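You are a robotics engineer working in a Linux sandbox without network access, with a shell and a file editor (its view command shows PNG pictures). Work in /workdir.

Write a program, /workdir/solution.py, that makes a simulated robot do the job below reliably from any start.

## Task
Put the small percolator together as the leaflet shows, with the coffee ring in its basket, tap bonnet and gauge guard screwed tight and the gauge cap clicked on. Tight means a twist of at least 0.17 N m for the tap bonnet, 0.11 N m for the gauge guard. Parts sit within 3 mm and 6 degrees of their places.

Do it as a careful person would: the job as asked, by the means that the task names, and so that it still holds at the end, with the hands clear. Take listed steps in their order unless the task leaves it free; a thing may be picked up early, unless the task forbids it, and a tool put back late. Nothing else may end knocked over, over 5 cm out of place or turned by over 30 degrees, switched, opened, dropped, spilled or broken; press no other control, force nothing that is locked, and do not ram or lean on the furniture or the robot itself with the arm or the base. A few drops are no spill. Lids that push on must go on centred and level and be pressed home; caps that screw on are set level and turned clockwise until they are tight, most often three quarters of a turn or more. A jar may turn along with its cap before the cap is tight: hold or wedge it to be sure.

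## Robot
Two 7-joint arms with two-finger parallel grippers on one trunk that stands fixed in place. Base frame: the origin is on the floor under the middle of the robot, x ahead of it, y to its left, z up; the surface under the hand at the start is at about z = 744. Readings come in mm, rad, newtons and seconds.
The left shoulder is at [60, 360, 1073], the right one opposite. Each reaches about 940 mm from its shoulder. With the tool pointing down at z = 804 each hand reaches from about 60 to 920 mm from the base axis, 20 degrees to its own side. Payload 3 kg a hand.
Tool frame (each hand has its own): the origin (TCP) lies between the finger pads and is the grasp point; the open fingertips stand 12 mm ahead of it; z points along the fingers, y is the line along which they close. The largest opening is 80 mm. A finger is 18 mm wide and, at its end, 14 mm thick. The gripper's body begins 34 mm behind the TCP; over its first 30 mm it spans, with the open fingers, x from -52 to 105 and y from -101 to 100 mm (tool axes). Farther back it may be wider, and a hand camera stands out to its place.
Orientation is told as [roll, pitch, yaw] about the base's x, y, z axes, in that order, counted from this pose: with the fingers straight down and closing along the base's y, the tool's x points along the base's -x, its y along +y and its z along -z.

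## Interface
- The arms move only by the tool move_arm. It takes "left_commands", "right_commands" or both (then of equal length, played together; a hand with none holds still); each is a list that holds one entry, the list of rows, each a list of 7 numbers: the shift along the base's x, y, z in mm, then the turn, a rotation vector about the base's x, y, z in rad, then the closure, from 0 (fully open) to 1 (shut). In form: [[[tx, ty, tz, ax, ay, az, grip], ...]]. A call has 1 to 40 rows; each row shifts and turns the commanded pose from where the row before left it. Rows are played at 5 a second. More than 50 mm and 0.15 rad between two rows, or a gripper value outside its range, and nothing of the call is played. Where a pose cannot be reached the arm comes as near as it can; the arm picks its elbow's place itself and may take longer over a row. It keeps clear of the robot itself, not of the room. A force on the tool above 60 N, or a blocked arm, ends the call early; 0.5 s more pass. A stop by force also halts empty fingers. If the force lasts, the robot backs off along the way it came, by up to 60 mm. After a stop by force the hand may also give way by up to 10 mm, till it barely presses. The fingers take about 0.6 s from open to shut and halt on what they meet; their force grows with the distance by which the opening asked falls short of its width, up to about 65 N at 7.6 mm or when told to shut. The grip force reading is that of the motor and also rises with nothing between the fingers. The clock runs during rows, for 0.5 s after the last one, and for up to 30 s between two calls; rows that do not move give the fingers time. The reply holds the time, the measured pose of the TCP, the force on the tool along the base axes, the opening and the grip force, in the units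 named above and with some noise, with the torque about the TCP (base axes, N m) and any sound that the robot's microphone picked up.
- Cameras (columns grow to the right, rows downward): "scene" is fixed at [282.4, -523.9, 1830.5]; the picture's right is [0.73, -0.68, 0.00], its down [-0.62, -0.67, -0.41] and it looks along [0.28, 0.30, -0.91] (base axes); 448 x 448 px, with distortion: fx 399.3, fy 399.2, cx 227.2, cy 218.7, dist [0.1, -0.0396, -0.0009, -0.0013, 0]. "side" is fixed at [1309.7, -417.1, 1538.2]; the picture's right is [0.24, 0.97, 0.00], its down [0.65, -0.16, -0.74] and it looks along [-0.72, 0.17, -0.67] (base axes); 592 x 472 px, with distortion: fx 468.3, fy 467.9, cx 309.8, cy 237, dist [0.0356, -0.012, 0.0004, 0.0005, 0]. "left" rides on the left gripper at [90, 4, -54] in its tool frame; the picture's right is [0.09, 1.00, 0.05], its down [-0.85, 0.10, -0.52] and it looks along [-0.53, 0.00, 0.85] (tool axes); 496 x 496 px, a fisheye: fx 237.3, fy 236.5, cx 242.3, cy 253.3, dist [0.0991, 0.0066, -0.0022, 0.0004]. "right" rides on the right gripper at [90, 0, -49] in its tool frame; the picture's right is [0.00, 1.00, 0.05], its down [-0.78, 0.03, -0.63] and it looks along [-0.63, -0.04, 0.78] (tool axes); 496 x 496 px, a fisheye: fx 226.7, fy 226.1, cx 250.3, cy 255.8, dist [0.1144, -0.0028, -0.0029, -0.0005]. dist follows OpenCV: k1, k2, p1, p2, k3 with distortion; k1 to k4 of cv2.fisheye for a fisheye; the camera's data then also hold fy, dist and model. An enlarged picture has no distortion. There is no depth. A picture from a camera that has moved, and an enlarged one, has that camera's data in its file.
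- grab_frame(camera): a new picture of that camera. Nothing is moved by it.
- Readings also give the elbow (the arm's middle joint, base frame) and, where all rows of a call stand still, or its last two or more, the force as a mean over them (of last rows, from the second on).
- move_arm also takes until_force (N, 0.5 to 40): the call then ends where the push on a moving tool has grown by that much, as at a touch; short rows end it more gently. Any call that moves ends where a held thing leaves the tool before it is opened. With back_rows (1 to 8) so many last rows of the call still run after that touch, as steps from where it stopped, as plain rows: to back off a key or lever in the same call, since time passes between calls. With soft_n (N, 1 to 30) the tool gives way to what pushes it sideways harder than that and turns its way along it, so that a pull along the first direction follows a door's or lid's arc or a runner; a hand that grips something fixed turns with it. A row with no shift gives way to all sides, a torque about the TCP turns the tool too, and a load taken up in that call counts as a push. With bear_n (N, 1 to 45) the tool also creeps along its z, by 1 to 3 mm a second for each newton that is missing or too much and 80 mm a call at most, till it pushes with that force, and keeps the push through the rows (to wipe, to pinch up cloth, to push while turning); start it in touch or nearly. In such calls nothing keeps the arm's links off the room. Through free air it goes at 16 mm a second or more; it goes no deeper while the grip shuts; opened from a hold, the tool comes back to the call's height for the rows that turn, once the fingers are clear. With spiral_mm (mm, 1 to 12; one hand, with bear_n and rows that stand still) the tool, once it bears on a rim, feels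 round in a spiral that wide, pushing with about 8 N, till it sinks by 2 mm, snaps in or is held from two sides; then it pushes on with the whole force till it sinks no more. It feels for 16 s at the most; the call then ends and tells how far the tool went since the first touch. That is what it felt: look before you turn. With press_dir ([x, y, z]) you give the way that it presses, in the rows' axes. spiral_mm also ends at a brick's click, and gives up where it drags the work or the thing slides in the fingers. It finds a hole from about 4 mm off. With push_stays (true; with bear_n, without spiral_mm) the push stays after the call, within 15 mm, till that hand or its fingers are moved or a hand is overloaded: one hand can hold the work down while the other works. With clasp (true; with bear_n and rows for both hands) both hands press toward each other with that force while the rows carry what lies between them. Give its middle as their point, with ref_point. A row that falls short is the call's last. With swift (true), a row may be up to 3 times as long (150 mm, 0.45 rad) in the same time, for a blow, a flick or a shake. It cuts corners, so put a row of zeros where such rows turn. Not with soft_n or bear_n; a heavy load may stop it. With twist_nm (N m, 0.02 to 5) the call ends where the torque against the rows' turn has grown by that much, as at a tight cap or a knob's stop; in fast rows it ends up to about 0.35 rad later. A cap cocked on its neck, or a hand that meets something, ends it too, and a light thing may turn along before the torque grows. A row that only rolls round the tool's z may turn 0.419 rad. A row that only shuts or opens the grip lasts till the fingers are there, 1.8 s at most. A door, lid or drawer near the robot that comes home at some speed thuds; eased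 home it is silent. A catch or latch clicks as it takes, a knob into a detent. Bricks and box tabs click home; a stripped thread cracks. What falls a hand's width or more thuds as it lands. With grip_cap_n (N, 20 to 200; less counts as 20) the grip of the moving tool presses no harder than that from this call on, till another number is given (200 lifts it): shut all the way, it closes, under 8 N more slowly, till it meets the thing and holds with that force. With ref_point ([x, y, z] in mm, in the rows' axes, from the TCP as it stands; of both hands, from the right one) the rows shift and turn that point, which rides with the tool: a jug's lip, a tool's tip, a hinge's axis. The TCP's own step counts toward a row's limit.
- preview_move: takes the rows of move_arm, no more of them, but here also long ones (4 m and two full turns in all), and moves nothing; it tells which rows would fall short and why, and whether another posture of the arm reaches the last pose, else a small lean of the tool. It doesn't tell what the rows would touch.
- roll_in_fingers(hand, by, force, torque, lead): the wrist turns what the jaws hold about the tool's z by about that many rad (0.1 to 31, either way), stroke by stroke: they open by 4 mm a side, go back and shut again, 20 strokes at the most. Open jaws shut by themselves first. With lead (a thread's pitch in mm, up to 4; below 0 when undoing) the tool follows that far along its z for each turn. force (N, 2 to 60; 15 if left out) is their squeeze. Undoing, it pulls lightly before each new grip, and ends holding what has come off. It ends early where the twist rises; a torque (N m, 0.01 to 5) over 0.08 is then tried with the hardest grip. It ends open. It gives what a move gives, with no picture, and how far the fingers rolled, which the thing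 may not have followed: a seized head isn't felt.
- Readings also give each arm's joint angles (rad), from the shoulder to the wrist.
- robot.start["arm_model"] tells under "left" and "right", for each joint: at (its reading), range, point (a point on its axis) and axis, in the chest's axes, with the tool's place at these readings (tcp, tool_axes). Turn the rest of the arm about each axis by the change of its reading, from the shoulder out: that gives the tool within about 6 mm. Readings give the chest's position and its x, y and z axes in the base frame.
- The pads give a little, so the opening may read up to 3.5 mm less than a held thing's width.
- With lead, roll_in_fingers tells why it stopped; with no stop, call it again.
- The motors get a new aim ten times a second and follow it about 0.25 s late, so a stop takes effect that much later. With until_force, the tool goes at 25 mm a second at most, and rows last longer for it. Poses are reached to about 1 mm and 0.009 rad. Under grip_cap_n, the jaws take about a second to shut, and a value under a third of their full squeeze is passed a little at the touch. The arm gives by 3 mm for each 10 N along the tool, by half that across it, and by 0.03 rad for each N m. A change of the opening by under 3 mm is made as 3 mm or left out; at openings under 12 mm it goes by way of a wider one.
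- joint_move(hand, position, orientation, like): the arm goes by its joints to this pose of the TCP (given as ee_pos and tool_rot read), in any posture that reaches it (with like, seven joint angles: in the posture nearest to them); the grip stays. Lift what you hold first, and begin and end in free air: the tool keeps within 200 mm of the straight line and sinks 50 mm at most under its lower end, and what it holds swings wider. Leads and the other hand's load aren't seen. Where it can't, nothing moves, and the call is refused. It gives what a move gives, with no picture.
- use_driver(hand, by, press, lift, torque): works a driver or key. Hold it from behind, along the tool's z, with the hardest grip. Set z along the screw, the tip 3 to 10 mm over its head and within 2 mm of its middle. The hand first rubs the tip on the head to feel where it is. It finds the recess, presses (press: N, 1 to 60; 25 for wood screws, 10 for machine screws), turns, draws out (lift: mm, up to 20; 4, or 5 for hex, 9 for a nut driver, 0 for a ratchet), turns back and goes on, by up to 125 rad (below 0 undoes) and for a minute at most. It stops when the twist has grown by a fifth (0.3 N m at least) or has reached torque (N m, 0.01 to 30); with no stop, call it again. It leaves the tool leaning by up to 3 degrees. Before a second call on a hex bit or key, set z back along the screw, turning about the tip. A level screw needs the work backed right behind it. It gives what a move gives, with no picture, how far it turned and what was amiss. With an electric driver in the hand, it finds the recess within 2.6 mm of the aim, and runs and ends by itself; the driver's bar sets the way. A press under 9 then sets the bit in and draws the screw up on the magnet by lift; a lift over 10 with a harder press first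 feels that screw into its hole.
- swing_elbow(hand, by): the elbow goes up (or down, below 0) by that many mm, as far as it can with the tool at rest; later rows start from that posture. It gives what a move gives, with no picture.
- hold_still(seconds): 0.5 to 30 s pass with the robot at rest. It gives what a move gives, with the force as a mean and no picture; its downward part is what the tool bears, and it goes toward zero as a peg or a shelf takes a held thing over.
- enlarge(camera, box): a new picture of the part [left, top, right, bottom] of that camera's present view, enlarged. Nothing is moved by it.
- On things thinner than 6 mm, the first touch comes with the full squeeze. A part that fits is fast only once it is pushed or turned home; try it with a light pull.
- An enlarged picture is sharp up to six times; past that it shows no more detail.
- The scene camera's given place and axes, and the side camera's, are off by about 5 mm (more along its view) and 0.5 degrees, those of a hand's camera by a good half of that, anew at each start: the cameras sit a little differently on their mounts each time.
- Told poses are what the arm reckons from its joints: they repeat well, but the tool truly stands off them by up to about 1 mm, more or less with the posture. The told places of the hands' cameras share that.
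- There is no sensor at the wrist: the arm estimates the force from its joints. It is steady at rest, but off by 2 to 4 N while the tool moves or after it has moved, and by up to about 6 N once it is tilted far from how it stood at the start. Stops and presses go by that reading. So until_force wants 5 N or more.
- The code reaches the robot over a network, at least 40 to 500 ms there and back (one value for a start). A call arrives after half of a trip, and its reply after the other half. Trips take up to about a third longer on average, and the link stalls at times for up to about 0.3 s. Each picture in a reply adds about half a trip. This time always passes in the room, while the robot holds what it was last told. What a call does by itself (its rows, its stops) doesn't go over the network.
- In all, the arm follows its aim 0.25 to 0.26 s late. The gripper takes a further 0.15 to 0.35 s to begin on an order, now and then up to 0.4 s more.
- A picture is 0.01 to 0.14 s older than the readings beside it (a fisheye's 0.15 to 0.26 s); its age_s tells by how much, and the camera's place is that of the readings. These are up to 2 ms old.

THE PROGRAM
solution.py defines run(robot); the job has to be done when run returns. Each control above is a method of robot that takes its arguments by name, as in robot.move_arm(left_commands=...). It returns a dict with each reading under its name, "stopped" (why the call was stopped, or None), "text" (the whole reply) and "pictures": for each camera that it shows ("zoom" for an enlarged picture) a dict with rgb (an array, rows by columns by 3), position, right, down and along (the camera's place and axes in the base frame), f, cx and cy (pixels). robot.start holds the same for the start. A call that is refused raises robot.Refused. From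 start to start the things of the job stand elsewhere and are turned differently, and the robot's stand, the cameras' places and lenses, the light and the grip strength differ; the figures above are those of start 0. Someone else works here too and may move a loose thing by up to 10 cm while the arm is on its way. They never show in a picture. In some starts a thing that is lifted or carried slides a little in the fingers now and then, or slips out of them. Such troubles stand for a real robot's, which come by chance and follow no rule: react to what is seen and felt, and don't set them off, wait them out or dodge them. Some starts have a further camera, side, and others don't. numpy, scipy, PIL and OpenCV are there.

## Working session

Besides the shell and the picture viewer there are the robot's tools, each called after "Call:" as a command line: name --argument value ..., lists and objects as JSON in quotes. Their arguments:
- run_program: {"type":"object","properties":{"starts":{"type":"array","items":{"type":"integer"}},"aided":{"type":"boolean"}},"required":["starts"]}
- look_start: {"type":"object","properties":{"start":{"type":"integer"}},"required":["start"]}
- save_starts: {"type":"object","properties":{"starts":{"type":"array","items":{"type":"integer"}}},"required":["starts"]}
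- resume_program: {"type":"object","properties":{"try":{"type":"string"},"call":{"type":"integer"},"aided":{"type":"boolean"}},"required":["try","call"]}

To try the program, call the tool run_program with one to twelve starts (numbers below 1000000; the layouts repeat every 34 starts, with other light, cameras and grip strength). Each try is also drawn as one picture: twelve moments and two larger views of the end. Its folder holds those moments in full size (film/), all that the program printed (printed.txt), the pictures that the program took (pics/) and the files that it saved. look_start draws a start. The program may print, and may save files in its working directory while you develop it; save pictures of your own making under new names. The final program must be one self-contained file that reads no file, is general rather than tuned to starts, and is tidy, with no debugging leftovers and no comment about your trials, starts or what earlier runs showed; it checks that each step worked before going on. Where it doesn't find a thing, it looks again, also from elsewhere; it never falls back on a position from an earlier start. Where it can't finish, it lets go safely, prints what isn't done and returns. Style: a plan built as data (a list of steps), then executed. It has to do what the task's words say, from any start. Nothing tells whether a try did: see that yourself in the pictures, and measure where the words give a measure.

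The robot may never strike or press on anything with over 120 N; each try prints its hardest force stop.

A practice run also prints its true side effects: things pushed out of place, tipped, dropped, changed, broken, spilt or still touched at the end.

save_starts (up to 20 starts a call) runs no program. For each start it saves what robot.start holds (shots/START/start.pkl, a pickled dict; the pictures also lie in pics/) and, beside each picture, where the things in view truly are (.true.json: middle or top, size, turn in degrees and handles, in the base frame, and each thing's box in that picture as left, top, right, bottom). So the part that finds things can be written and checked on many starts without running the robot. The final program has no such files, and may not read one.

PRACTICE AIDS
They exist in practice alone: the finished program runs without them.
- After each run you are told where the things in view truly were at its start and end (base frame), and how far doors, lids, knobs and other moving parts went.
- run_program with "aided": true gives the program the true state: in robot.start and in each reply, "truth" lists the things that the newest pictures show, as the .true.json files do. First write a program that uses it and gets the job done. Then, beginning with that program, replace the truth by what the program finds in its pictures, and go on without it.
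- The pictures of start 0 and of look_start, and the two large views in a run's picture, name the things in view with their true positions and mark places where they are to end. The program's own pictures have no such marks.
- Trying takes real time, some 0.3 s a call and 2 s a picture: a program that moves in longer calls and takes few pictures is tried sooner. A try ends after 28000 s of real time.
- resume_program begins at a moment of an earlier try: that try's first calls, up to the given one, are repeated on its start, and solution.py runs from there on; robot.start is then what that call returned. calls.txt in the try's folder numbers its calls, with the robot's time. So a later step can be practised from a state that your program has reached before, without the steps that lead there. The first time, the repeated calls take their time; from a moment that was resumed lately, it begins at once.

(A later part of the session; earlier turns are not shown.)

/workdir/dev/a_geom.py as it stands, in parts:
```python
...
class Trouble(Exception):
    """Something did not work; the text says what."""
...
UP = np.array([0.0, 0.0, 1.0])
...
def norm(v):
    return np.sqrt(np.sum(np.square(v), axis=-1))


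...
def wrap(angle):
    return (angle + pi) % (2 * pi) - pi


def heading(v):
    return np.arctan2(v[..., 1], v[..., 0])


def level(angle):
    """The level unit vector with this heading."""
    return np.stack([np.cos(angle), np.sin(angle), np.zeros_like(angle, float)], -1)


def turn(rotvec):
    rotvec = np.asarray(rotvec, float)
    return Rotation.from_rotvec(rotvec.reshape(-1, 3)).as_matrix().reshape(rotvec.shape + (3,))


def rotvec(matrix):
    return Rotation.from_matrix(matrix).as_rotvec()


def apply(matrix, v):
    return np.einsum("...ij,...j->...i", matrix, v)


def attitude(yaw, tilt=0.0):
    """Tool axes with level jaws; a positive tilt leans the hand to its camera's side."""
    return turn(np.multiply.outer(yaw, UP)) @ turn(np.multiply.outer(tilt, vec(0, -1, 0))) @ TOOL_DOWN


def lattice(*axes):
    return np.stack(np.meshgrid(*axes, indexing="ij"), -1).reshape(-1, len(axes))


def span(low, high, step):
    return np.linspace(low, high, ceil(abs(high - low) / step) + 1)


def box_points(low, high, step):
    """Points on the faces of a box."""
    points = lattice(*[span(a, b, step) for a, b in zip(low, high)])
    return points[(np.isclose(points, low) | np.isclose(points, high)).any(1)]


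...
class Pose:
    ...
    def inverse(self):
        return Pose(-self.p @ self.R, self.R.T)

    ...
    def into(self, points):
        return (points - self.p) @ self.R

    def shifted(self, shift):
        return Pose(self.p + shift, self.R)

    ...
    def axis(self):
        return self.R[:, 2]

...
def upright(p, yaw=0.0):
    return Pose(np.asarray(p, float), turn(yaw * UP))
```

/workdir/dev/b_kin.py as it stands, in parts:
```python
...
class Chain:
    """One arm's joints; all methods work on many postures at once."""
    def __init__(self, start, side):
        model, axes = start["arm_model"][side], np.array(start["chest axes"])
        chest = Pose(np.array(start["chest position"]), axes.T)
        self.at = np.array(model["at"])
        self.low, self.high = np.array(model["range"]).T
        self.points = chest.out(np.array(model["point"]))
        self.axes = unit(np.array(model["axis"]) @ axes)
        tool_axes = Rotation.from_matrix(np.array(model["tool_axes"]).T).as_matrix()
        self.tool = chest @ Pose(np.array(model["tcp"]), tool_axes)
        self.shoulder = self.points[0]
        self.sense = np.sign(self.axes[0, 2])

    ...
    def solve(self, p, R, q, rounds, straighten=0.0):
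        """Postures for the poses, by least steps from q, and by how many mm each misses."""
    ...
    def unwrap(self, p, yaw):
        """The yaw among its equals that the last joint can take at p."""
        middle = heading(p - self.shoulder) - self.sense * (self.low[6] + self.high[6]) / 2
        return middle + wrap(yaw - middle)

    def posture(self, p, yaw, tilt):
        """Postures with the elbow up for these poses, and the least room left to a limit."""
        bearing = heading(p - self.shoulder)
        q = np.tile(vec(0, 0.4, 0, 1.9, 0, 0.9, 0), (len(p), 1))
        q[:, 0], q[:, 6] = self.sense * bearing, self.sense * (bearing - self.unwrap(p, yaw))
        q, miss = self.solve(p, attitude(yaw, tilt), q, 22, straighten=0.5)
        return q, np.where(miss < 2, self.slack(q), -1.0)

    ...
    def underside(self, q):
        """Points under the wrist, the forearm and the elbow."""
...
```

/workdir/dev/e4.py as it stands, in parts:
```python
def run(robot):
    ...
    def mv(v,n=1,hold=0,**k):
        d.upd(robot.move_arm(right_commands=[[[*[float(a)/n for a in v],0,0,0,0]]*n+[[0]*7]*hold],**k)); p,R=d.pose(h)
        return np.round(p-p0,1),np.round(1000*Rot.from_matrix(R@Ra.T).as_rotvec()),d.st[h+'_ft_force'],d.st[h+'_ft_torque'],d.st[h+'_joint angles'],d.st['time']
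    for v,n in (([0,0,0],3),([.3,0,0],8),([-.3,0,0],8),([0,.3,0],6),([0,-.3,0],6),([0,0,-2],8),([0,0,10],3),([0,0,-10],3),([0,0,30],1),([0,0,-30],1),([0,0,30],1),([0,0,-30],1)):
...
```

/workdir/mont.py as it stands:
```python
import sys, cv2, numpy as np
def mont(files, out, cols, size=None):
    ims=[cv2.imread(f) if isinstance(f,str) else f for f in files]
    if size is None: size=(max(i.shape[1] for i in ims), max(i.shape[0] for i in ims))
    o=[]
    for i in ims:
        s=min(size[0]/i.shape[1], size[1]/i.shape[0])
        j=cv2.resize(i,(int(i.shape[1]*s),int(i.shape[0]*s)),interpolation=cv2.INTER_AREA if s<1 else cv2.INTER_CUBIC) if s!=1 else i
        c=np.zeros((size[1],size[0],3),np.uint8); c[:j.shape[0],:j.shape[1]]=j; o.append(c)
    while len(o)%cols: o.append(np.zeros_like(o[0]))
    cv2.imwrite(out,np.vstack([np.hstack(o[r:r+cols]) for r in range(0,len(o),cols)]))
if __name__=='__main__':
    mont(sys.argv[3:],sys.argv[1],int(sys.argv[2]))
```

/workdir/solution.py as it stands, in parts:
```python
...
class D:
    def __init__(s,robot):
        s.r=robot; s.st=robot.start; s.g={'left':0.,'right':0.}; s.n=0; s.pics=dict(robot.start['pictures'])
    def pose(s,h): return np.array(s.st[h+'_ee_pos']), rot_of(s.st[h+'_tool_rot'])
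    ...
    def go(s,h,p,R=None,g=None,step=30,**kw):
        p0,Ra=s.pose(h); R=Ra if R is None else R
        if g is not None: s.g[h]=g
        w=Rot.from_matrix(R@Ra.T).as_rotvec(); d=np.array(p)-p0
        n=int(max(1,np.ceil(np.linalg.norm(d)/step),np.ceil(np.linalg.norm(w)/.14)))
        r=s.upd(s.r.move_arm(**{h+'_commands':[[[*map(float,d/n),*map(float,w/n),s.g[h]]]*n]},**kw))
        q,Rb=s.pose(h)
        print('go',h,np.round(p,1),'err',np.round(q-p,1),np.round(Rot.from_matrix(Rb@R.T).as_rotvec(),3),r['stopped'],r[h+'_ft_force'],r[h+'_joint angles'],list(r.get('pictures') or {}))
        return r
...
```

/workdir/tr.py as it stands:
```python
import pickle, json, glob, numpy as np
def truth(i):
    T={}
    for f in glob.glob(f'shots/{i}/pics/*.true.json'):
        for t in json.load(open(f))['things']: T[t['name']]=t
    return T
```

View /workdir/v/m.png

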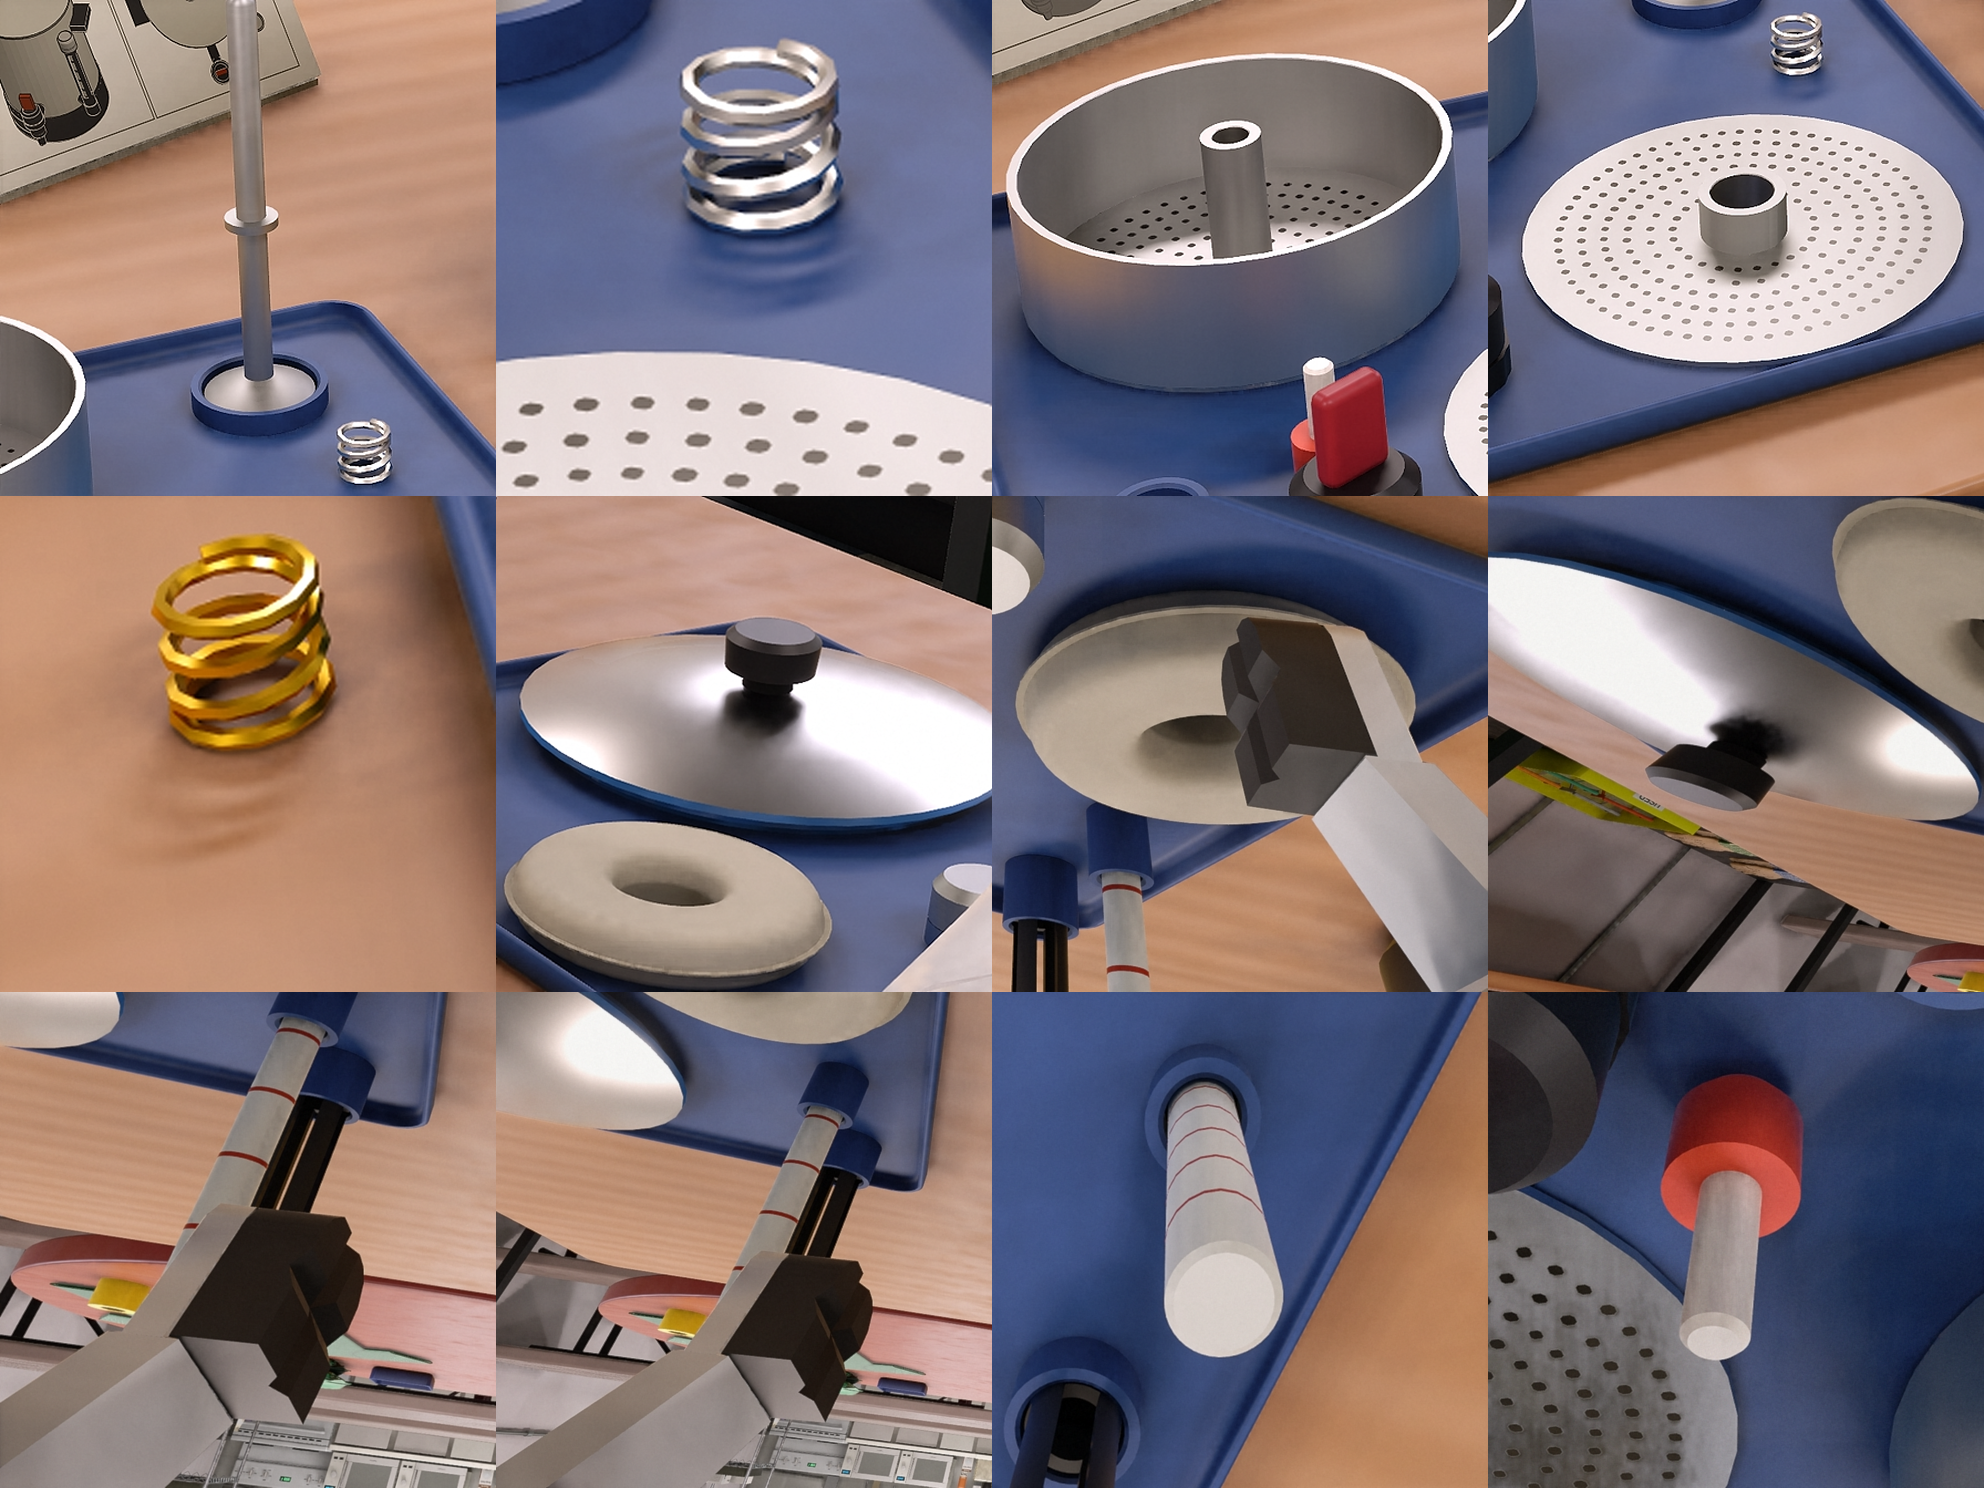

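```bash
cd /workdir && python - <<'E'
from tr import truth
for i in (0,3,4,7,13,16):
    T=truth(i)
    for n in ('percolator leaflet','tap bonnet','basket tray'):
        if n in T: print(i,*[v for k,v in T[n].items() if k!='box'])
names=set()
for i in range(34): names|=set(truth(i))
print(names)
print([(i,[n for n in names if n not in truth(i)]) for i in range(34) if len(truth(i))<len(names)])
print(sorted(set(tuple(t.keys()) for i in range(34) for t in truth(i).values())))
E
python mont.py v/m.png 3 shots/{3,4,7,13,16,0}/pics/000_left.png
```

```text
0 tap bonnet [608.0, 154.0, 776.0] [36.0, 36.0, 56.0] 142.0 0 [748.0, 804.0]
0 basket tray [658.0, 59.0, 750.0] [280.0, 280.0, 12.0] -113.0 0 [744.0, 756.0]
3 tap bonnet [644.0, 105.0, 767.0] [36.0, 36.0, 56.0] -46.0 93 [743.0, 790.0]
4 tap bonnet [563.0, 199.0, 769.0] [36.0, 36.0, 56.0] 151.0 103 [745.0, 793.0]
4 basket tray [614.0, 137.0, 755.0] [280.0, 280.0, 12.0] -91.0 0 [749.0, 761.0]
7 tap bonnet [666.0, 31.0, 764.0] [36.0, 36.0, 56.0] -13.0 103 [740.0, 787.0]
7 basket tray [683.0, -40.0, 750.0] [280.0, 280.0, 12.0] -105.0 0 [744.0, 756.0]
13 percolator leaflet [837.0, 241.0, 869.0] [420.0, 193.0, 265.0] -65.0 0 [736.0, 1002.0]
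13 tap bonnet [372.0, 218.0, 758.0] [36.0, 36.0, 56.0] -25.0 90 [740.0, 776.0]
13 basket tray [525.0, 151.0, 742.0] [280.0, 280.0, 12.0] -68.0 0 [736.0, 748.0]
16 percolator leaflet [793.0, 253.0, 876.0] [420.0, 193.0, 265.0] -93.0 0 [743.0, 1009.0]
16 tap bonnet [344.0, 281.0, 763.0] [36.0, 36.0, 56.0] -176.0 103 [740.0, 787.0]
16 basket tray [451.0, 193.0, 749.0] [280.0, 280.0, 12.0] -84.0 0 [743.0, 755.0]
{'coffee basket', 'lid tray', 'tap bonnet', 'gauge guard', 'percolator leaflet', 'tap spring', 'gauge cap', 'pump stem', 'stem spring', 'spreader plate', 'basket tray', 'sight tube', 'tap seat cup', 'small percolator', 'percolator lid', 'coffee filter ring'}
[(0, ['percolator leaflet']), (1, ['percolator leaflet']), (2, ['percolator leaflet']), (3, ['lid tray', 'percolator leaflet', 'basket tray']), (4, ['percolator leaflet']), (5, ['percolator leaflet']), (7, ['percolator leaflet']), (9, ['percolator leaflet']), (10, ['percolator leaflet']), (11, ['percolator leaflet']), (12, ['lid tray', 'percolator leaflet']), (13, ['lid tray']), (15, ['percolator leaflet']), (17, ['lid tray', 'percolator leaflet']), (18, ['percolator leaflet']), (19, ['lid tray', 'percolator leaflet']), (20, ['percolator leaflet']), (21, ['percolator leaflet']), (22, ['percolator leaflet']), (23, ['percolator leaflet']), (24, ['percolator leaflet']), (25, ['percolator leaflet', 'basket tray']), (26, ['percolator leaflet']), (27, ['percolator leaflet']), (29, ['percolator leaflet']), (30, ['lid tray', 'percolator leaflet']), (31, ['percolator leaflet']), (32, ['percolator leaflet']), (33, ['percolator leaflet'])]
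[('name', 'centre', 'size', 'yaw', 'tilt', 'foot_top_z'), ('name', 'centre', 'size', 'yaw', 'tilt', 'foot_top_z', 'box')]
```

View /workdir/v/m.png

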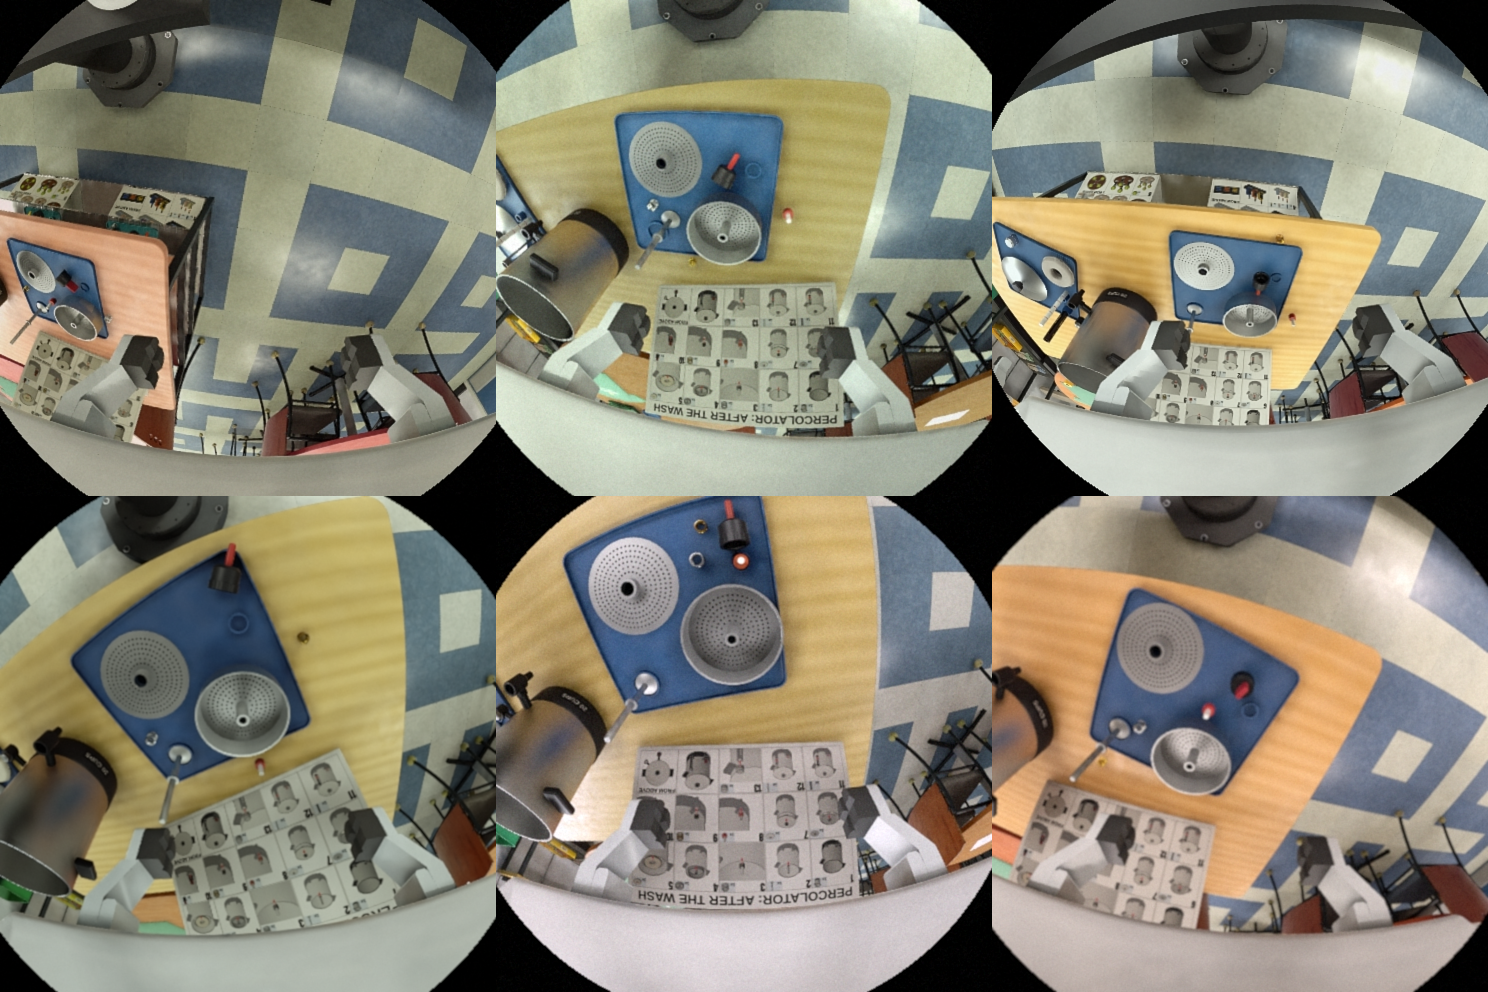

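```bash
cd /workdir && cat > dev/c_shapes.py <<'E'
# ---------------------------------------------------------------- shapes

class Lathe:
    def __init__(self, profile, at=None):
        self.profile, self.at = np.array(profile, float), at or Pose(vec(0, 0, 0))

    def cloud(self):
        rings = np.concatenate([np.linspace(a, b, ceil(norm(b - a) / 2.5) + 1)
                                for a, b in zip(self.profile, self.profile[1:])])
        return self.at.out(np.concatenate([
            r * level(span(0, 2 * pi, 2.5 / max(r, 1))) + z * UP for r, z in rings]))


class Block:
    def __init__(self, low, high, at=None):
        self.low, self.high, self.at = vec(*low), vec(*high), at or Pose(vec(0, 0, 0))

    def cloud(self):
        return self.at.out(box_points(self.low, self.high, 3))


class Shape:
    def __init__(self, *pieces):
        self.pieces = pieces
        self.cloud = np.concatenate([piece.cloud() for piece in pieces])


def pipe(bearing, start):
    return Pose(start, turn(bearing * UP) @ turn(vec(0, pi / 2, 0)))


TAP = vec(131, 0, 0)
GAUGE = 120 * level(rad(50))
SHAPES = {
    "percolator": Shape(
        Lathe([(0, 0), (87, 0), (87, 55), (85, 55), (85, 225), (82, 225), (82, 50), (0, 50)]),
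        Block((-28, 80, 185), (28, 112, 197)), Block((-28, -112, 185), (28, -80, 197)),
        Lathe([(0, 44), (13, 66), (13, 97.5), (9.5, 97.5), (9.5, 72), (0, 72)], Pose(TAP)),
        Lathe([(8, 0), (8, 35)], pipe(0, vec(85, 0, 75))),
        Lathe([(0, 61), (12, 61), (12, 81.5), (7.5, 81.5), (7.5, 89.5), (0, 89.5)], Pose(GAUGE)),
        Lathe([(6, 0), (6, 25)], pipe(rad(50), 85 * level(rad(50)) + 71 * UP))),
    "pump stem": Shape(Lathe([(0, 0), (19, 0), (19, 3), (5, 12), (5, 70), (9, 70), (9, 72), (5, 72), (5, 148.5), (3.5, 150), (0, 150)])),
    "stem spring": Shape(Lathe([(7.5, 0), (9.5, 0), (9.5, 16), (7.5, 16)])),
    "basket": Shape(Lathe([(5.5, 0), (66, 0), (66, 41), (63.5, 41), (63.5, 2), (9, 2), (9, 49), (5.5, 49)])),
    "coffee ring": Shape(Lathe([(17, 9), (22, 1), (44, 1), (50, 9), (44, 17), (22, 17), (17, 9)])),
    "spreader plate": Shape(Lathe([(10, 0), (68, 0), (68, 2.5), (13.5, 2.5), (13.5, 16), (10, 16)])),
    "lid": Shape(Lathe([(0, 0), (81, 0), (81, 10), (88, 10), (88, 13), (8.5, 25), (8.5, 33), (16.5, 33), (16.5, 47), (0, 47)])),
    "seat cup": Shape(Lathe([(0, 0), (7, 0), (9, 3), (9, 14.5), (4, 14.5), (4, 38), (0, 38)])),
    "tap spring": Shape(Lathe([(6, 0), (8, 0), (8, 14), (6, 14)])),
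    "bonnet": Shape(Lathe([(0, 0), (18, 0), (18, 8), (17.25, 8), (17.25, 21), (13, 27), (0, 27)]), Block((-10, -3.5, 27), (10, 3.5, 56))),
    "gauge guard": Shape(Lathe([(7.7, 0), (11, 0), (11, 125), (7.7, 125)])),
    "sight tube": Shape(Lathe([(0, 0), (6.5, 0), (6.5, 127), (0, 127)])),
    "gauge cap": Shape(Lathe([(11, 0), (15, 0), (15, 19.5), (12, 24), (0, 24)])),
    "tray": Shape(Block((-140, -140, 0), (140, 140, 4)), *[Block((-140, 132, 0), (140, 140, 12), upright((0, 0, 0), k * pi / 2)) for k in range(4)]),
    "leaflet": Shape(Block((-3, -210, 0), (3, 210, 290), Pose(vec(0, 0, 0), turn(vec(0, rad(25), 0))))),
}


E
cat > dev/e_plan.py <<'E'
# ---------------------------------------------------------------- planning

WIDEST = 80.0
PAD = 3.5  # the pads' middle lies this far ahead of the TCP
HAND = np.concatenate([
    box_points((-21, -101, -60), (21, 101, -34), 14), box_points((-29, -101, -105), (29, 101, -70), 18),
    box_points((-52, -17, -82), (-30, 17, -44), 13), box_points((30, -26, -92), (107, 26, -46), 15),
    (46 * level(span(0, 2 * pi, 0.3)) + span(-230, -110, 20)[:, None, None] * UP).reshape(-1, 3),
    box_points((-25, -88, -160), (25, 88, -125), 25)])
YAWS = np.arange(24) * pi / 12
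TILTS = np.radians([0, -8, 8, -15, 15, -22, 22, -30, 28])
STEEP_TILTS = np.radians([-55, -48, -41, -34, -27, -20, 0, 16, 22, 28])


def finger_points(inner, outer):
    """The room that both fingers take at openings between inner and outer."""
    one = np.concatenate([
        box_points((-9, inner / 2 + 3, -5), (9, outer / 2 + 14, 12), 4.5),
        box_points((-10, inner / 2 + 12, -34), (10, outer / 2 + 25, -16), 7)])
    return np.r_[one, one * vec(1, -1, 1)]


class Relief:
    """How high things stand over the table, as a map."""

    CELL, CORNER, SIZE = 2.0, vec(-100, -1000), (700, 1000)

    def __init__(self, table, clouds):
        points = np.concatenate(clouds)
        self.maps = {0: np.full(self.SIZE, table, np.float32)}
        np.maximum.at(self.maps[0], self.cells(points), points[:, 2].astype(np.float32))

    def cells(self, points):
        index = np.rint((points[..., :2] - self.CORNER) / self.CELL).astype(int)
        return index[..., 0].clip(0, self.SIZE[0] - 1), index[..., 1].clip(0, self.SIZE[1] - 1)

    def lack(self, points, aside, above):
        """By how much each set of points must rise to keep these distances."""
        if aside not in self.maps:
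            size = 2 * ceil(aside / self.CELL) + 1
            disc = cv2.getStructuringElement(cv2.MORPH_ELLIPSE, (size, size))
            self.maps[aside] = cv2.dilate(self.maps[0], disc)
        return np.max(self.maps[aside][self.cells(points)] + above - points[..., 2], -1)


@dataclass(frozen=True)
class Stance:
    """A pose of one hand with level jaws."""
    p: np.ndarray
    yaw: float
    tilt: float
    cost: float = 0.0

    @property
    def pose(self):
        return Pose(self.p, attitude(self.yaw, self.tilt))

    def raised(self, height):
        return replace(self, p=self.p + height * UP)


def stance_of(pose):
    x, y, z = pose.R.T
    return Stance(pose.p, atan2(-y[0], y[1]), atan2(-x[2], -z[2]))


def carried(points, p, R):
    return p[:, None] + points @ R.transpose(0, 2, 1)


def rate(chain, relief, p, yaw, tilt, fingers, rise, top):
    """The stances that can be had at most `rise` above p and left upward to `top`, best first."""
    R = attitude(yaw, tilt)
    hand, tips = carried(HAND, p, R), carried(fingers, p, R)
    lack = np.maximum(relief.lack(hand, 5, 3.5), relief.lack(tips, 2, 1.2)).clip(0)
    keep = lack <= rise
    if not keep.any():
        return []
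    cramped = ((relief.lack(hand, 14, 9) > lack).astype(float) + (relief.lack(hand, 9, 5) > lack)
               + 1.5 * (relief.lack(tips, 5, 0) > lack + 3))[keep]
    p, yaw, tilt, lack = (p + lack[:, None] * UP)[keep], yaw[keep], tilt[keep], lack[keep]
    q, slack = chain.posture(p, yaw, tilt)
    high = np.c_[p[:, :2], np.maximum(p[:, 2] + 30, np.broadcast_to(top, keep.shape)[keep])]
    slack = np.minimum(slack, chain.posture(high, yaw, tilt)[1] + 0.04)
    arm = chain.underside(q)
    fine = (slack > 0.08) & (relief.lack(arm, 14, 5) <= 0)
    cost = (cramped + (relief.lack(arm, 30, 30) > 0) + (tilt / rad(20)) ** 2 + lack / 10
            + 2 * (1 - slack / 0.4).clip(0) ** 2 + 0.03 * q[:, 6] ** 2 + 0.5 * q[:, 4] ** 2)
    yaw = chain.unwrap(p, yaw)
    return [Stance(p[i], yaw[i], tilt[i], cost[i]) for i in np.argsort(cost) if fine[i]]


def arch(heights):
    """The lowest profile without dips that lies over all these heights."""
    n = np.arange(len(heights))
    i, j, k = n[:, None, None], n[None, :, None], n[None, None, :]
    chord = heights[i] + (heights[j] - heights[i]) * (k - i) / np.maximum(j - i, 1)
    return np.where((i <= k) & (k <= j), chord, -np.inf).max((0, 1))


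def route(chain, relief, start, goal, load):
    """Stances that lead up from start, over everything and down to goal, or None."""
    yaws = [chain.unwrap(end.p, end.yaw) for end in (start, goal)]
    count = 2 + int(max(norm(goal.p - start.p) / 32, abs(yaws[1] - yaws[0]) / 0.12,
                        abs(goal.tilt - start.tilt) / 0.08))
    share = np.linspace(0, 1, count)
    yaw, tilt = np.linspace(*yaws, count), np.linspace(start.tilt, goal.tilt, count)
    R, points = attitude(yaw, tilt), np.r_[HAND, load]
    for margin, pull in ((26, 0), (26, 70), (26, -70), (14, 0), (14, 70), (14, 140), (9, 40)):
        p = np.linspace(start.p, goal.p, count)
        p -= (pull * np.sin(pi * share))[:, None] * level(heading(p - chain.shoulder))
        lack = np.maximum(relief.lack(carried(points, p, R), margin, margin), 0)
        p[:, 2] += np.maximum.reduce([np.r_[0, lack[:-1]], lack, np.r_[lack[1:], 0]])
        for _ in range(3):
            p[:, 2] = arch(p[:, 2])
            q, slack = chain.posture(p, yaw, tilt)
            lack = relief.lack(chain.underside(q), margin, margin).clip(0)
            p[:, 2] += 1.5 * lack
            if slack.min() < 0.02 or not lack.any():
                break
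        if slack.min() >= 0.02 and not lack.any():
            return [Stance(*values) for values in zip(p, yaw, tilt)] + [replace(goal, yaw=yaws[1])]
    return None


E
cat > dev/f_arm.py <<'E'
# ---------------------------------------------------------------- the arms

class Arm:
    def __init__(self, robot, side):
        self.robot, self.side = robot, side
        self.chain = Chain(robot.start, side)
        self.reply = robot.start
        self.aim = self.pose
        self.closure = 1 - self.gap / WIDEST

    def reading(self, name):
        return np.array(self.reply[f"{self.side}_{name}"], float)

    @property
    def pose(self):
        axes = Rotation.from_euler("xyz", self.reading("tool_rot")).as_matrix() @ TOOL_DOWN
        return Pose(self.reading("ee_pos"), axes)

    @property
    def stance(self):
        return stance_of(self.aim)

    @property
    def gap(self):
        return float(self.reading("finger_gap"))

    def call(self, control, **arguments):
        try:
            self.reply = getattr(self.robot, control)(**arguments)
        except self.robot.Refused as refusal:
            raise Trouble(f"{control} was refused: {refusal}") from None

    def play(self, poses, **options):
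        """Goes through the poses, a row each; tells why it stopped early, or None."""
        for first in range(0, len(poses), 40):
            chunk = poses[first:first + 40]
            rows = [[*map(float, b.p - a.p), *map(float, rotvec(b.R @ a.R.T)), self.closure]
                    for a, b in zip([self.aim] + chunk, chunk)]
            self.call("move_arm", **{f"{self.side}_commands": [rows]}, **options)
            now, self.aim = self.pose, chunk[-1]
            if self.reply["stopped"] or norm(now.p - self.aim.p) > 2 or norm(rotvec(now.R @ self.aim.R.T)) > 0.02:
                self.aim = now
            if self.reply["stopped"]:
                return self.reply["stopped"]
        return None

    def line(self, start, goal, step=35, swing=0.13):
        shift, turned = goal.p - start.p, rotvec(goal.R @ start.R.T)
        count = max(1, ceil(norm(shift) / step), ceil(norm(turned) / swing))
        return [Pose(start.p + s * shift, turn(s * turned) @ start.R) for s in np.arange(1, count + 1) / count]

    def go(self, goal, step=35, **options):
        return self.play(self.line(self.aim, goal, step), **options)

    def shift(self, shift, step=35, **options):
        return self.go(self.aim.shifted(shift), step, **options)

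    def follow(self, stances):
        """Travels along a route, and raises the elbow whenever it has sunk aside."""
        poses = [self.aim]
        for stance in stances:
            poses += self.line(poses[-1], stance.pose, 42)
        poses = poses[1:]
        while poses:
            if abs(self.reading("joint angles")[2]) > 0.3:
                self.call("swing_elbow", hand=self.side, by=150)
            q, count = self.reading("joint angles")[None], 0
            while count < len(poses) and (count < 4 or abs(q[0, 2]) < 0.55):
                q, _ = self.chain.solve(poses[count].p[None], poses[count].R[None], q, 3)
                count += 1
            stop = self.play(poses[:count])
            if stop or norm(self.pose.p - poses[count - 1].p) > 10:
                raise Trouble(f"the {self.side} arm was held up on its way ({stop})")
            poses = poses[count:]

    def open(self, gap):
        self.closure = 1 - min(gap, WIDEST) / WIDEST
        self.play([self.aim])

    def shut(self, force):
        self.closure = 1.0
        self.play([self.aim], grip_cap_n=force)

    def lower(self, depth, step=1.0, force=6):
        """Goes down till it has gone that far or has met something; tells which."""
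        return bool(self.shift(-depth * UP, step, until_force=force))


E
cat > dev/g_exp.py <<'E'
@dataclass(frozen=True)
class Step:
    part: str
    seat: np.ndarray
    entry: float
    home: float
    drop: float
    width: float
    bite: float
    aside: float = 0.0
    over: tuple = ()
    finish: str = ""
    play: float = 16

AXIS = vec(0, 0, 0)
PLAN = [
    Step("pump stem", AXIS, 65, 50, 10, 10, 137),
    Step("stem spring", AXIS, 202, 122, 72, 19, 2.5, over=("pump stem",)),
    Step("basket", AXIS, 202, 138, 30, 18, 38, over=("pump stem",)),
    Step("coffee ring", AXIS, 202, 140, 70, 33, 2, aside=32, play=10),
    Step("spreader plate", AXIS, 202, 179, 12, 27, 6),
    Step("lid", AXIS, 225, 215, 2, 33, 31, finish="press"),
    Step("seat cup", TAP, 97.5, 72, 8, 8, 26),
    Step("tap spring", TAP, 110, 86.5, 14, 16, 2, over=("seat cup",)),
    Step("bonnet", TAP, 110, 88, 2, 34.5, 7, over=("seat cup", "tap spring"), finish="screw"),
    Step("gauge guard", GAUGE, 89.5, 81.5, 2, 22, 105, finish="screw"),
    Step("sight tube", GAUGE, 206.5, 89.5, 12, 13, 115),
    Step("gauge cap", GAUGE, 216.5, 196, 2, 30, 7, over=("sight tube", "gauge guard"), finish="click"),
]
TRUE = {"pump stem": "pump stem", "stem spring": "stem spring", "basket": "coffee basket", "coffee ring": "coffee filter ring",
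        "spreader plate": "spreader plate", "lid": "percolator lid", "seat cup": "tap seat cup", "tap spring": "tap spring",
        "bonnet": "tap bonnet", "gauge guard": "gauge guard", "sight tube": "sight tube", "gauge cap": "gauge cap"}


def world_of(T):
    W = {}
    for n, m in TRUE.items():
        if m in T:
            t = T[m]
            R = turn(rad(t["yaw"]) * UP) @ turn(vec(0, rad(t["tilt"]), 0))
            W[n] = Pose(vec(*t["centre"]) - R[:, 2] * t["size"][2] / 2, R)
    if "small percolator" in T:
        t = T["small percolator"]; a = rad(t["yaw"])
        W["percolator"] = upright((t["centre"][0] - 28.5 * sin(a), t["centre"][1] + 28.5 * cos(a), t["foot_top_z"][0]), a - pi / 2)
    for n in ("basket tray", "lid tray"):
        if n in T:
            W[n] = upright((*T[n]["centre"][:2], T[n]["foot_top_z"][0]), rad(T[n]["yaw"]))
    if "percolator leaflet" in T:
        t = T["percolator leaflet"]; a = rad(t["yaw"] + 90)
        W["leaflet"] = upright(vec(*t["centre"][:2], t["foot_top_z"][0]) - 96 * level(a), a)
    elif "basket tray" in W:
        a = rad(T["basket tray"]["yaw"] + 90)
        W["leaflet"] = upright(W["basket tray"].p + 235 * level(a), a)
    return W


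class Planner:
    def __init__(self, chains, world):
        self.chains, self.world = chains, world

    def relief(self, *without):
        return Relief(self.world["percolator"].p[2], [
            pose.out(SHAPES["tray" if name.endswith("tray") else name].cloud) for name, pose in self.world.items() if name not in without])

    def takes(self, side, step, relief):
        pose = self.world[step.part]
        yaw, tilt = lattice(YAWS, TILTS).T
        R = attitude(yaw, tilt)
        height = step.bite + 8.5 * np.cos(tilt) + 8.85 * np.abs(np.sin(tilt))
        p = pose.p + height[:, None] * UP + step.aside * R[..., 1] - PAD * R[..., 2]
        return rate(self.chains[side], relief, p, yaw, tilt, finger_points(step.width, step.width + step.play), 3, p[:, 2] + 60)

    def puts(self, side, step, held, seat, relief):
        tilt = np.full(len(YAWS), atan2(-held.axis[0], -held.axis[2]))
        p = seat + step.home * UP - apply(attitude(YAWS, tilt), held.p)
        clear = 225 if step.seat is AXIS else step.entry
        return rate(self.chains[side], relief, p, YAWS, tilt, finger_points(step.width, step.width + 8), step.drop, p[:, 2] + clear - step.home + 14)

    def plan(self, step, sides=("left", "right")):
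        relief, under = self.relief(step.part), self.relief(step.part, *step.over)
        seat, options = self.world["percolator"].out(step.seat), []
        for side in sides:
            takes = self.takes(side, step, relief)
            for tilt in {take.tilt for take in takes}:
                best = [take for take in takes if take.tilt == tilt][:6]
                held = best[0].pose.inverse() @ self.world[step.part]
                puts = self.puts(side, step, held, seat, under)
                if step.finish == "screw":
                    puts = [replace(p, cost=p.cost + 8 - min(8, sum(abs(o.yaw - p.yaw + 0.6) < 0.75 for o in puts)) * 1.0) for p in puts]
                options += [(a.cost + b.cost + 0.15 * abs(a.yaw - b.yaw), side, a, b) for a in best for b in puts]
        options.sort(key=lambda o: o[0])
        for cost, side, take, put in options[:30]:
            held = take.pose.inverse() @ self.world[step.part]
            load = np.r_[finger_points(step.width, step.width), held.out(SHAPES[step.part].cloud[::7])]
            way = route(self.chains[side], relief, take.raised(30), put.raised(step.entry - step.home + 12), load)
            if way:
                return cost, side, take, put
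        return None
E
cat > t7.py <<'E'
import pickle,sys,time
exec(''.join(open(f'dev/{f}.py').read() for f in ('a_geom','b_kin','c_shapes','e_plan','f_arm','g_exp')))
from tr import truth
for n in map(int,sys.argv[1:]):
    S=pickle.load(open(f'shots/{n}/start.pkl','rb')); W=world_of(truth(n)); W['bonnet']=upright((*W['bonnet'].p[:2],W['percolator'].p[2]+4))
    P=Planner({h:Chain(S,h) for h in('left','right')},W); t0=time.time(); o=[]
    for s in PLAN:
        r=P.plan(s)
        o.append(s.part.split()[-1][:4]+' '+('NONE' if r is None else '%s%d/%.1f/%d'%(r[1][0],round(np.degrees(r[2].tilt)),r[0],(r[3].pose@r[2].pose.inverse()@W[s.part]).p[2]-W['percolator'].p[2]-s.home)))
        W[s.part]=W['percolator']@Pose(s.seat+s.home*UP)
    print(n,*o,'%.0fs'%(time.time()-t0),flush=True)
E
python t7.py 8 28 1 21 15 25 31
```

```text
8 stem r0/1.0/0 spri l0/7.8/58 bask l0/2.7/6 ring r0/5.9/59 plat l0/1.0/0 lid r0/0.0/0 cup r22/4.5/0 spri r22/5.5/10 bonn r22/8.2/0 guar r15/4.6/0 tube r0/0.3/3 cap r0/0.1/0 6s
28 stem r0/1.0/0 spri r0/7.8/58 bask l0/2.7/6 ring r0/6.2/59 plat l0/1.0/0 lid r0/0.0/0 cup l22/4.1/0 spri l28/5.8/7 bonn l28/7.3/0 guar r15/4.2/0 tube r0/0.3/3 cap r0/0.0/0 7s
1 stem r-8/2.2/0 spri l-8/8.7/60 bask l8/3.2/8 ring r0/6.1/59 plat r0/2.0/0 lid r0/0.0/0 cup l22/4.5/0 spri l22/5.3/10 bonn r22/6.9/0 guar r8/3.7/0 tube r0/0.3/3 cap r0/0.3/0 6s
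21 stem l-22/5.7/3 spri l8/8.6/60 bask l15/5.4/11 ring r0/6.2/59 plat l8/2.3/0 lid r0/0.0/0 cup l22/3.7/0 spri l28/5.0/7 bonn l22/6.7/0 guar r8/3.4/0 tube r0/0.3/3 cap l0/0.0/0 6s
15 stem l15/3.6/4 spri l8/8.7/58 bask l8/3.2/8 ring r-8/6.6/58 plat l8/2.3/0 lid r15/1.1/0 cup l22/3.9/0 spri l22/5.3/10 bonn l22/8.2/0 guar r15/4.3/0 tube r0/0.4/3 cap r0/0.2/0 6s
25 stem r0/1.3/0 spri NONE bask r-22/6.7/14 ring r0/6.2/59 plat r0/1.0/0 lid r0/0.0/0 cup r22/4.8/0 spri NONE bonn r22/7.8/0 guar r-15/4.2/0 tube r0/0.3/3 cap r0/0.2/0 6s
31 stem r0/1.0/0 spri NONE bask r8/3.4/8 ring r8/6.3/58 plat r0/1.0/0 lid r0/0.0/0 cup r28/5.9/0 spri l22/4.6/10 bonn l28/7.2/0 guar r15/3.4/0 tube r0/0.3/3 cap r0/0.0/0 6s
```

```bash
cd /workdir && cat > dev/h_exp.py <<'E'

LOG = []
def log(*a):
    LOG.append(" ".join(str(np.round(x, 2)) if isinstance(x, (np.ndarray, float)) else str(x) for x in a))
    open("log.txt", "w").write("\n".join(LOG) + "\n")

def project(c, P):
    d = np.atleast_2d(P) - c['position']; x, y, z = d @ c['right'], d @ c['down'], d @ c['along']
    if c.get('model') == 'fisheye':
        r = np.hypot(x, y) + 1e-9; t = np.arctan2(r, z); k = c['dist']
        s = t * (1 + k[0] * t**2 + k[1] * t**4 + k[2] * t**6 + k[3] * t**8) / r; a, b = x * s, y * s
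    else:
        a, b = x / z, y / z
    return np.c_[c['f'] * a + c['cx'], c.get('fy', c['f']) * b + c['cy']]

class Exp:
    def __init__(s, robot):
        s.robot = robot; s.arms = {h: Arm(robot, h) for h in ("left", "right")}
        s.T = {t["name"]: t for t in robot.start["truth"]}; s.world = world_of(s.T)
        s.P = Planner({h: a.chain for h, a in s.arms.items()}, s.world); s.n = 0; s.z0 = s.world["percolator"].p[2]
        s.data = {}
    def snap(s, arm, tag, at=None, size=120):
        r = s.robot.grab_frame(camera=arm.side); c = r["pictures"][arm.side]; s.T.update({t["name"]: t for t in r["truth"]})
        st = {k: v for k, v in arm.reply.items() if k not in ("pictures", "text", "truth")}
        s.n += 1; z = None
        if at is not None:
            u = project(c, at)[0]; h = size / 2 / norm(at - c["position"]) * c["f"]
            z = s.robot.enlarge(camera=arm.side, box=[int(v) for v in np.clip([*(u - h), *(u + h)], 0, 496)])["pictures"]["zoom"]
            cv2.imwrite(f"z{s.n:02d}_{tag}.png", z["rgb"][:, :, ::-1])
        import pickle; pickle.dump((c, z, st, r["truth"], arm.side), open(f"z{s.n:02d}_{tag}.pkl", "wb"))
        return {t["name"]: t for t in r["truth"]}
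    def tell(s, arm, what, held=None):
        rel = "" if held is None else s.world["percolator"].into((arm.pose @ held).p)
        log("  ", what, "stop", arm.reply["stopped"], "foot", rel, "gap", arm.gap, "gf", arm.reading("grasp_force"), "F", arm.reading("ft_force"), "T", arm.reading("ft_torque"),
            [l for l in arm.reply["text"].split("\n") if not l.startswith(("left", "right", "time", "chest", "truth")) and len(l) < 300])
    def travel(s, arm, goal, load, *without):
        way = route(arm.chain, s.P.relief(*without), arm.stance, goal, load)
        if way is None: raise Trouble("no way")
        arm.follow(way)
    def park(s, arm):
        out = np.sign(arm.chain.shoulder[1]); p = arm.chain.shoulder + 400 * level(out * 0.85); p[2] = s.z0 + 340
        if norm(arm.aim.p - p) > 20: s.travel(arm, Stance(p, out * 0.85, 0.0), finger_points(0, 80))
    def where(s, step, seen):
        if TRUE[step.part] not in seen: return log("   unseen")
        w = world_of(s.T); log("   TRUE in pot frame", w["percolator"].into(w[step.part].p) - step.seat, "tilt", s.T[TRUE[step.part]]["tilt"], "yaw", s.T[TRUE[step.part]]["yaw"], "pot", w["percolator"].p, s.T["small percolator"]["yaw"])
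    def do(s, step):
        cost, side, take, put = s.P.plan(step); arm = s.arms[side]; tag = step.part.replace(" ", "_")
        log(step.part, side, "tilt", np.degrees(take.tilt), "yaws", np.degrees([take.yaw, put.yaw]), "cost", cost)
        s.park(s.arms["left" if side == "right" else "right"])
        arm.open(step.width + step.play)
        s.travel(arm, take.raised(50), finger_points(0, arm.gap))
        seen = s.snap(arm, tag + "_a", s.world[step.part].p + step.bite * UP)
        new = world_of(s.T)[step.part]
        if norm(new.p - s.world[step.part].p) > 3:
            log("   MOVED", s.world[step.part].p, new.p); s.world[step.part] = new; return s.do(step)
        arm.go(take.pose, 12); s.tell(arm, "down")
        arm.shut(25); s.tell(arm, "shut")
        held = arm.pose.inverse() @ s.world[step.part]
        arm.shift(30 * UP, 10); s.tell(arm, "lift")
        foot = s.world["percolator"].into((put.pose @ held).p)[2]
        load = np.r_[finger_points(step.width, step.width), held.out(SHAPES[step.part].cloud[::7])]
        seat = s.world["percolator"].out(step.seat)
        above = replace(put, p=seat + (step.entry + 12) * UP - put.pose.R @ held.p)
        s.travel(arm, above, load, step.part); s.tell(arm, "above", held)
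        seen = s.snap(arm, tag + "_b", seat + (step.entry + 12) * UP); s.where(step, seen)
        if TRUE[step.part] in seen:
            new = arm.pose.inverse() @ world_of(s.T)[step.part]; log("   slide", new.p - held.p, new.axis - held.axis)
        depth = step.entry + 12 - foot + (0 if foot > step.home + 1 else 6)
        if depth > 8: arm.lower(8, 2); depth -= 8
        if depth > 0: arm.lower(depth)
        s.tell(arm, "lowered", held)
        s.snap(arm, tag + "_c", seat + (step.entry) * UP, 80)
        if step.finish in ("press", "click"):
            arm.shut(60)
            for f in (10, 20, 30):
                arm.play([arm.aim] * 8, bear_n=f, press_dir=[0, 0, -1]); s.tell(arm, f"press {f}", held)
        if step.finish == "screw":
            s.screw(arm, step, held, seat)
        arm.open(step.width + 8); s.tell(arm, "open")
        arm.shift(45 * UP, 15)
        s.world[step.part] = s.world["percolator"] @ Pose(step.seat + step.home * UP)
        seen = s.snap(arm, tag + "_d", seat + min(step.entry, step.home + 20) * UP, 140); s.where(step, seen)
    def screw(s, arm, step, held, seat):
        st = arm.stance; relief = s.P.relief(step.part, *step.over)
        yaws = st.yaw + np.radians(np.arange(-90, 91, 5)); off = st.p - seat
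        p = seat + apply(turn(np.multiply.outer(yaws - st.yaw, UP)), off)
        ok = rate(arm.chain, relief, p, yaws, np.full(len(yaws), st.tilt), finger_points(step.width, step.width + 8), 0.5, p[:, 2])
        ok = sorted(round(np.degrees(wrap(o.yaw - st.yaw))) for o in ok); log("   free yaws", ok)
        hi = lo = 0
        while hi + 5 in ok: hi += 5
        while lo - 5 in ok: lo -= 5
        def arc(a, b, d):
            n = max(1, ceil(abs(b - a) / d)); base = arm.aim; centre = Pose(seat)
            return [centre @ upright((0, 0, 0), rad((b - a) * k / n)) @ centre.inverse() @ base for k in range(1, n + 1)]
        at = 0
        for k in range(7):
            while at > lo:
                b = max(lo, at - 20); arm.play(arc(at, b, 2.5)); at = b; s.tell(arm, f"turn {k} {at}", held)
            s.where(step, s.snap(arm, f"turn{k}"))
            arm.open(step.width + 8); arm.play(arc(at, hi, 7)); at = hi; s.tell(arm, "back", held); arm.shut(20); s.tell(arm, "regrip", held)

def run(robot):
    e = Exp(robot)
    for step in PLAN:
        try: e.do(step)
        except Trouble as t: log("TROUBLE", t); return
    for a in e.arms.values(): e.park(a)
E
cat > mk.sh <<'E'
cd /workdir/dev && cat "$@" > ../solution.py && python -c "import ast;ast.parse(open('../solution.py').read())" && wc -l ../solution.py
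E
sh mk.sh a_geom.py b_kin.py c_shapes.py e_plan.py f_arm.py g_exp.py h_exp.py
```

```text
664 ../solution.py
```

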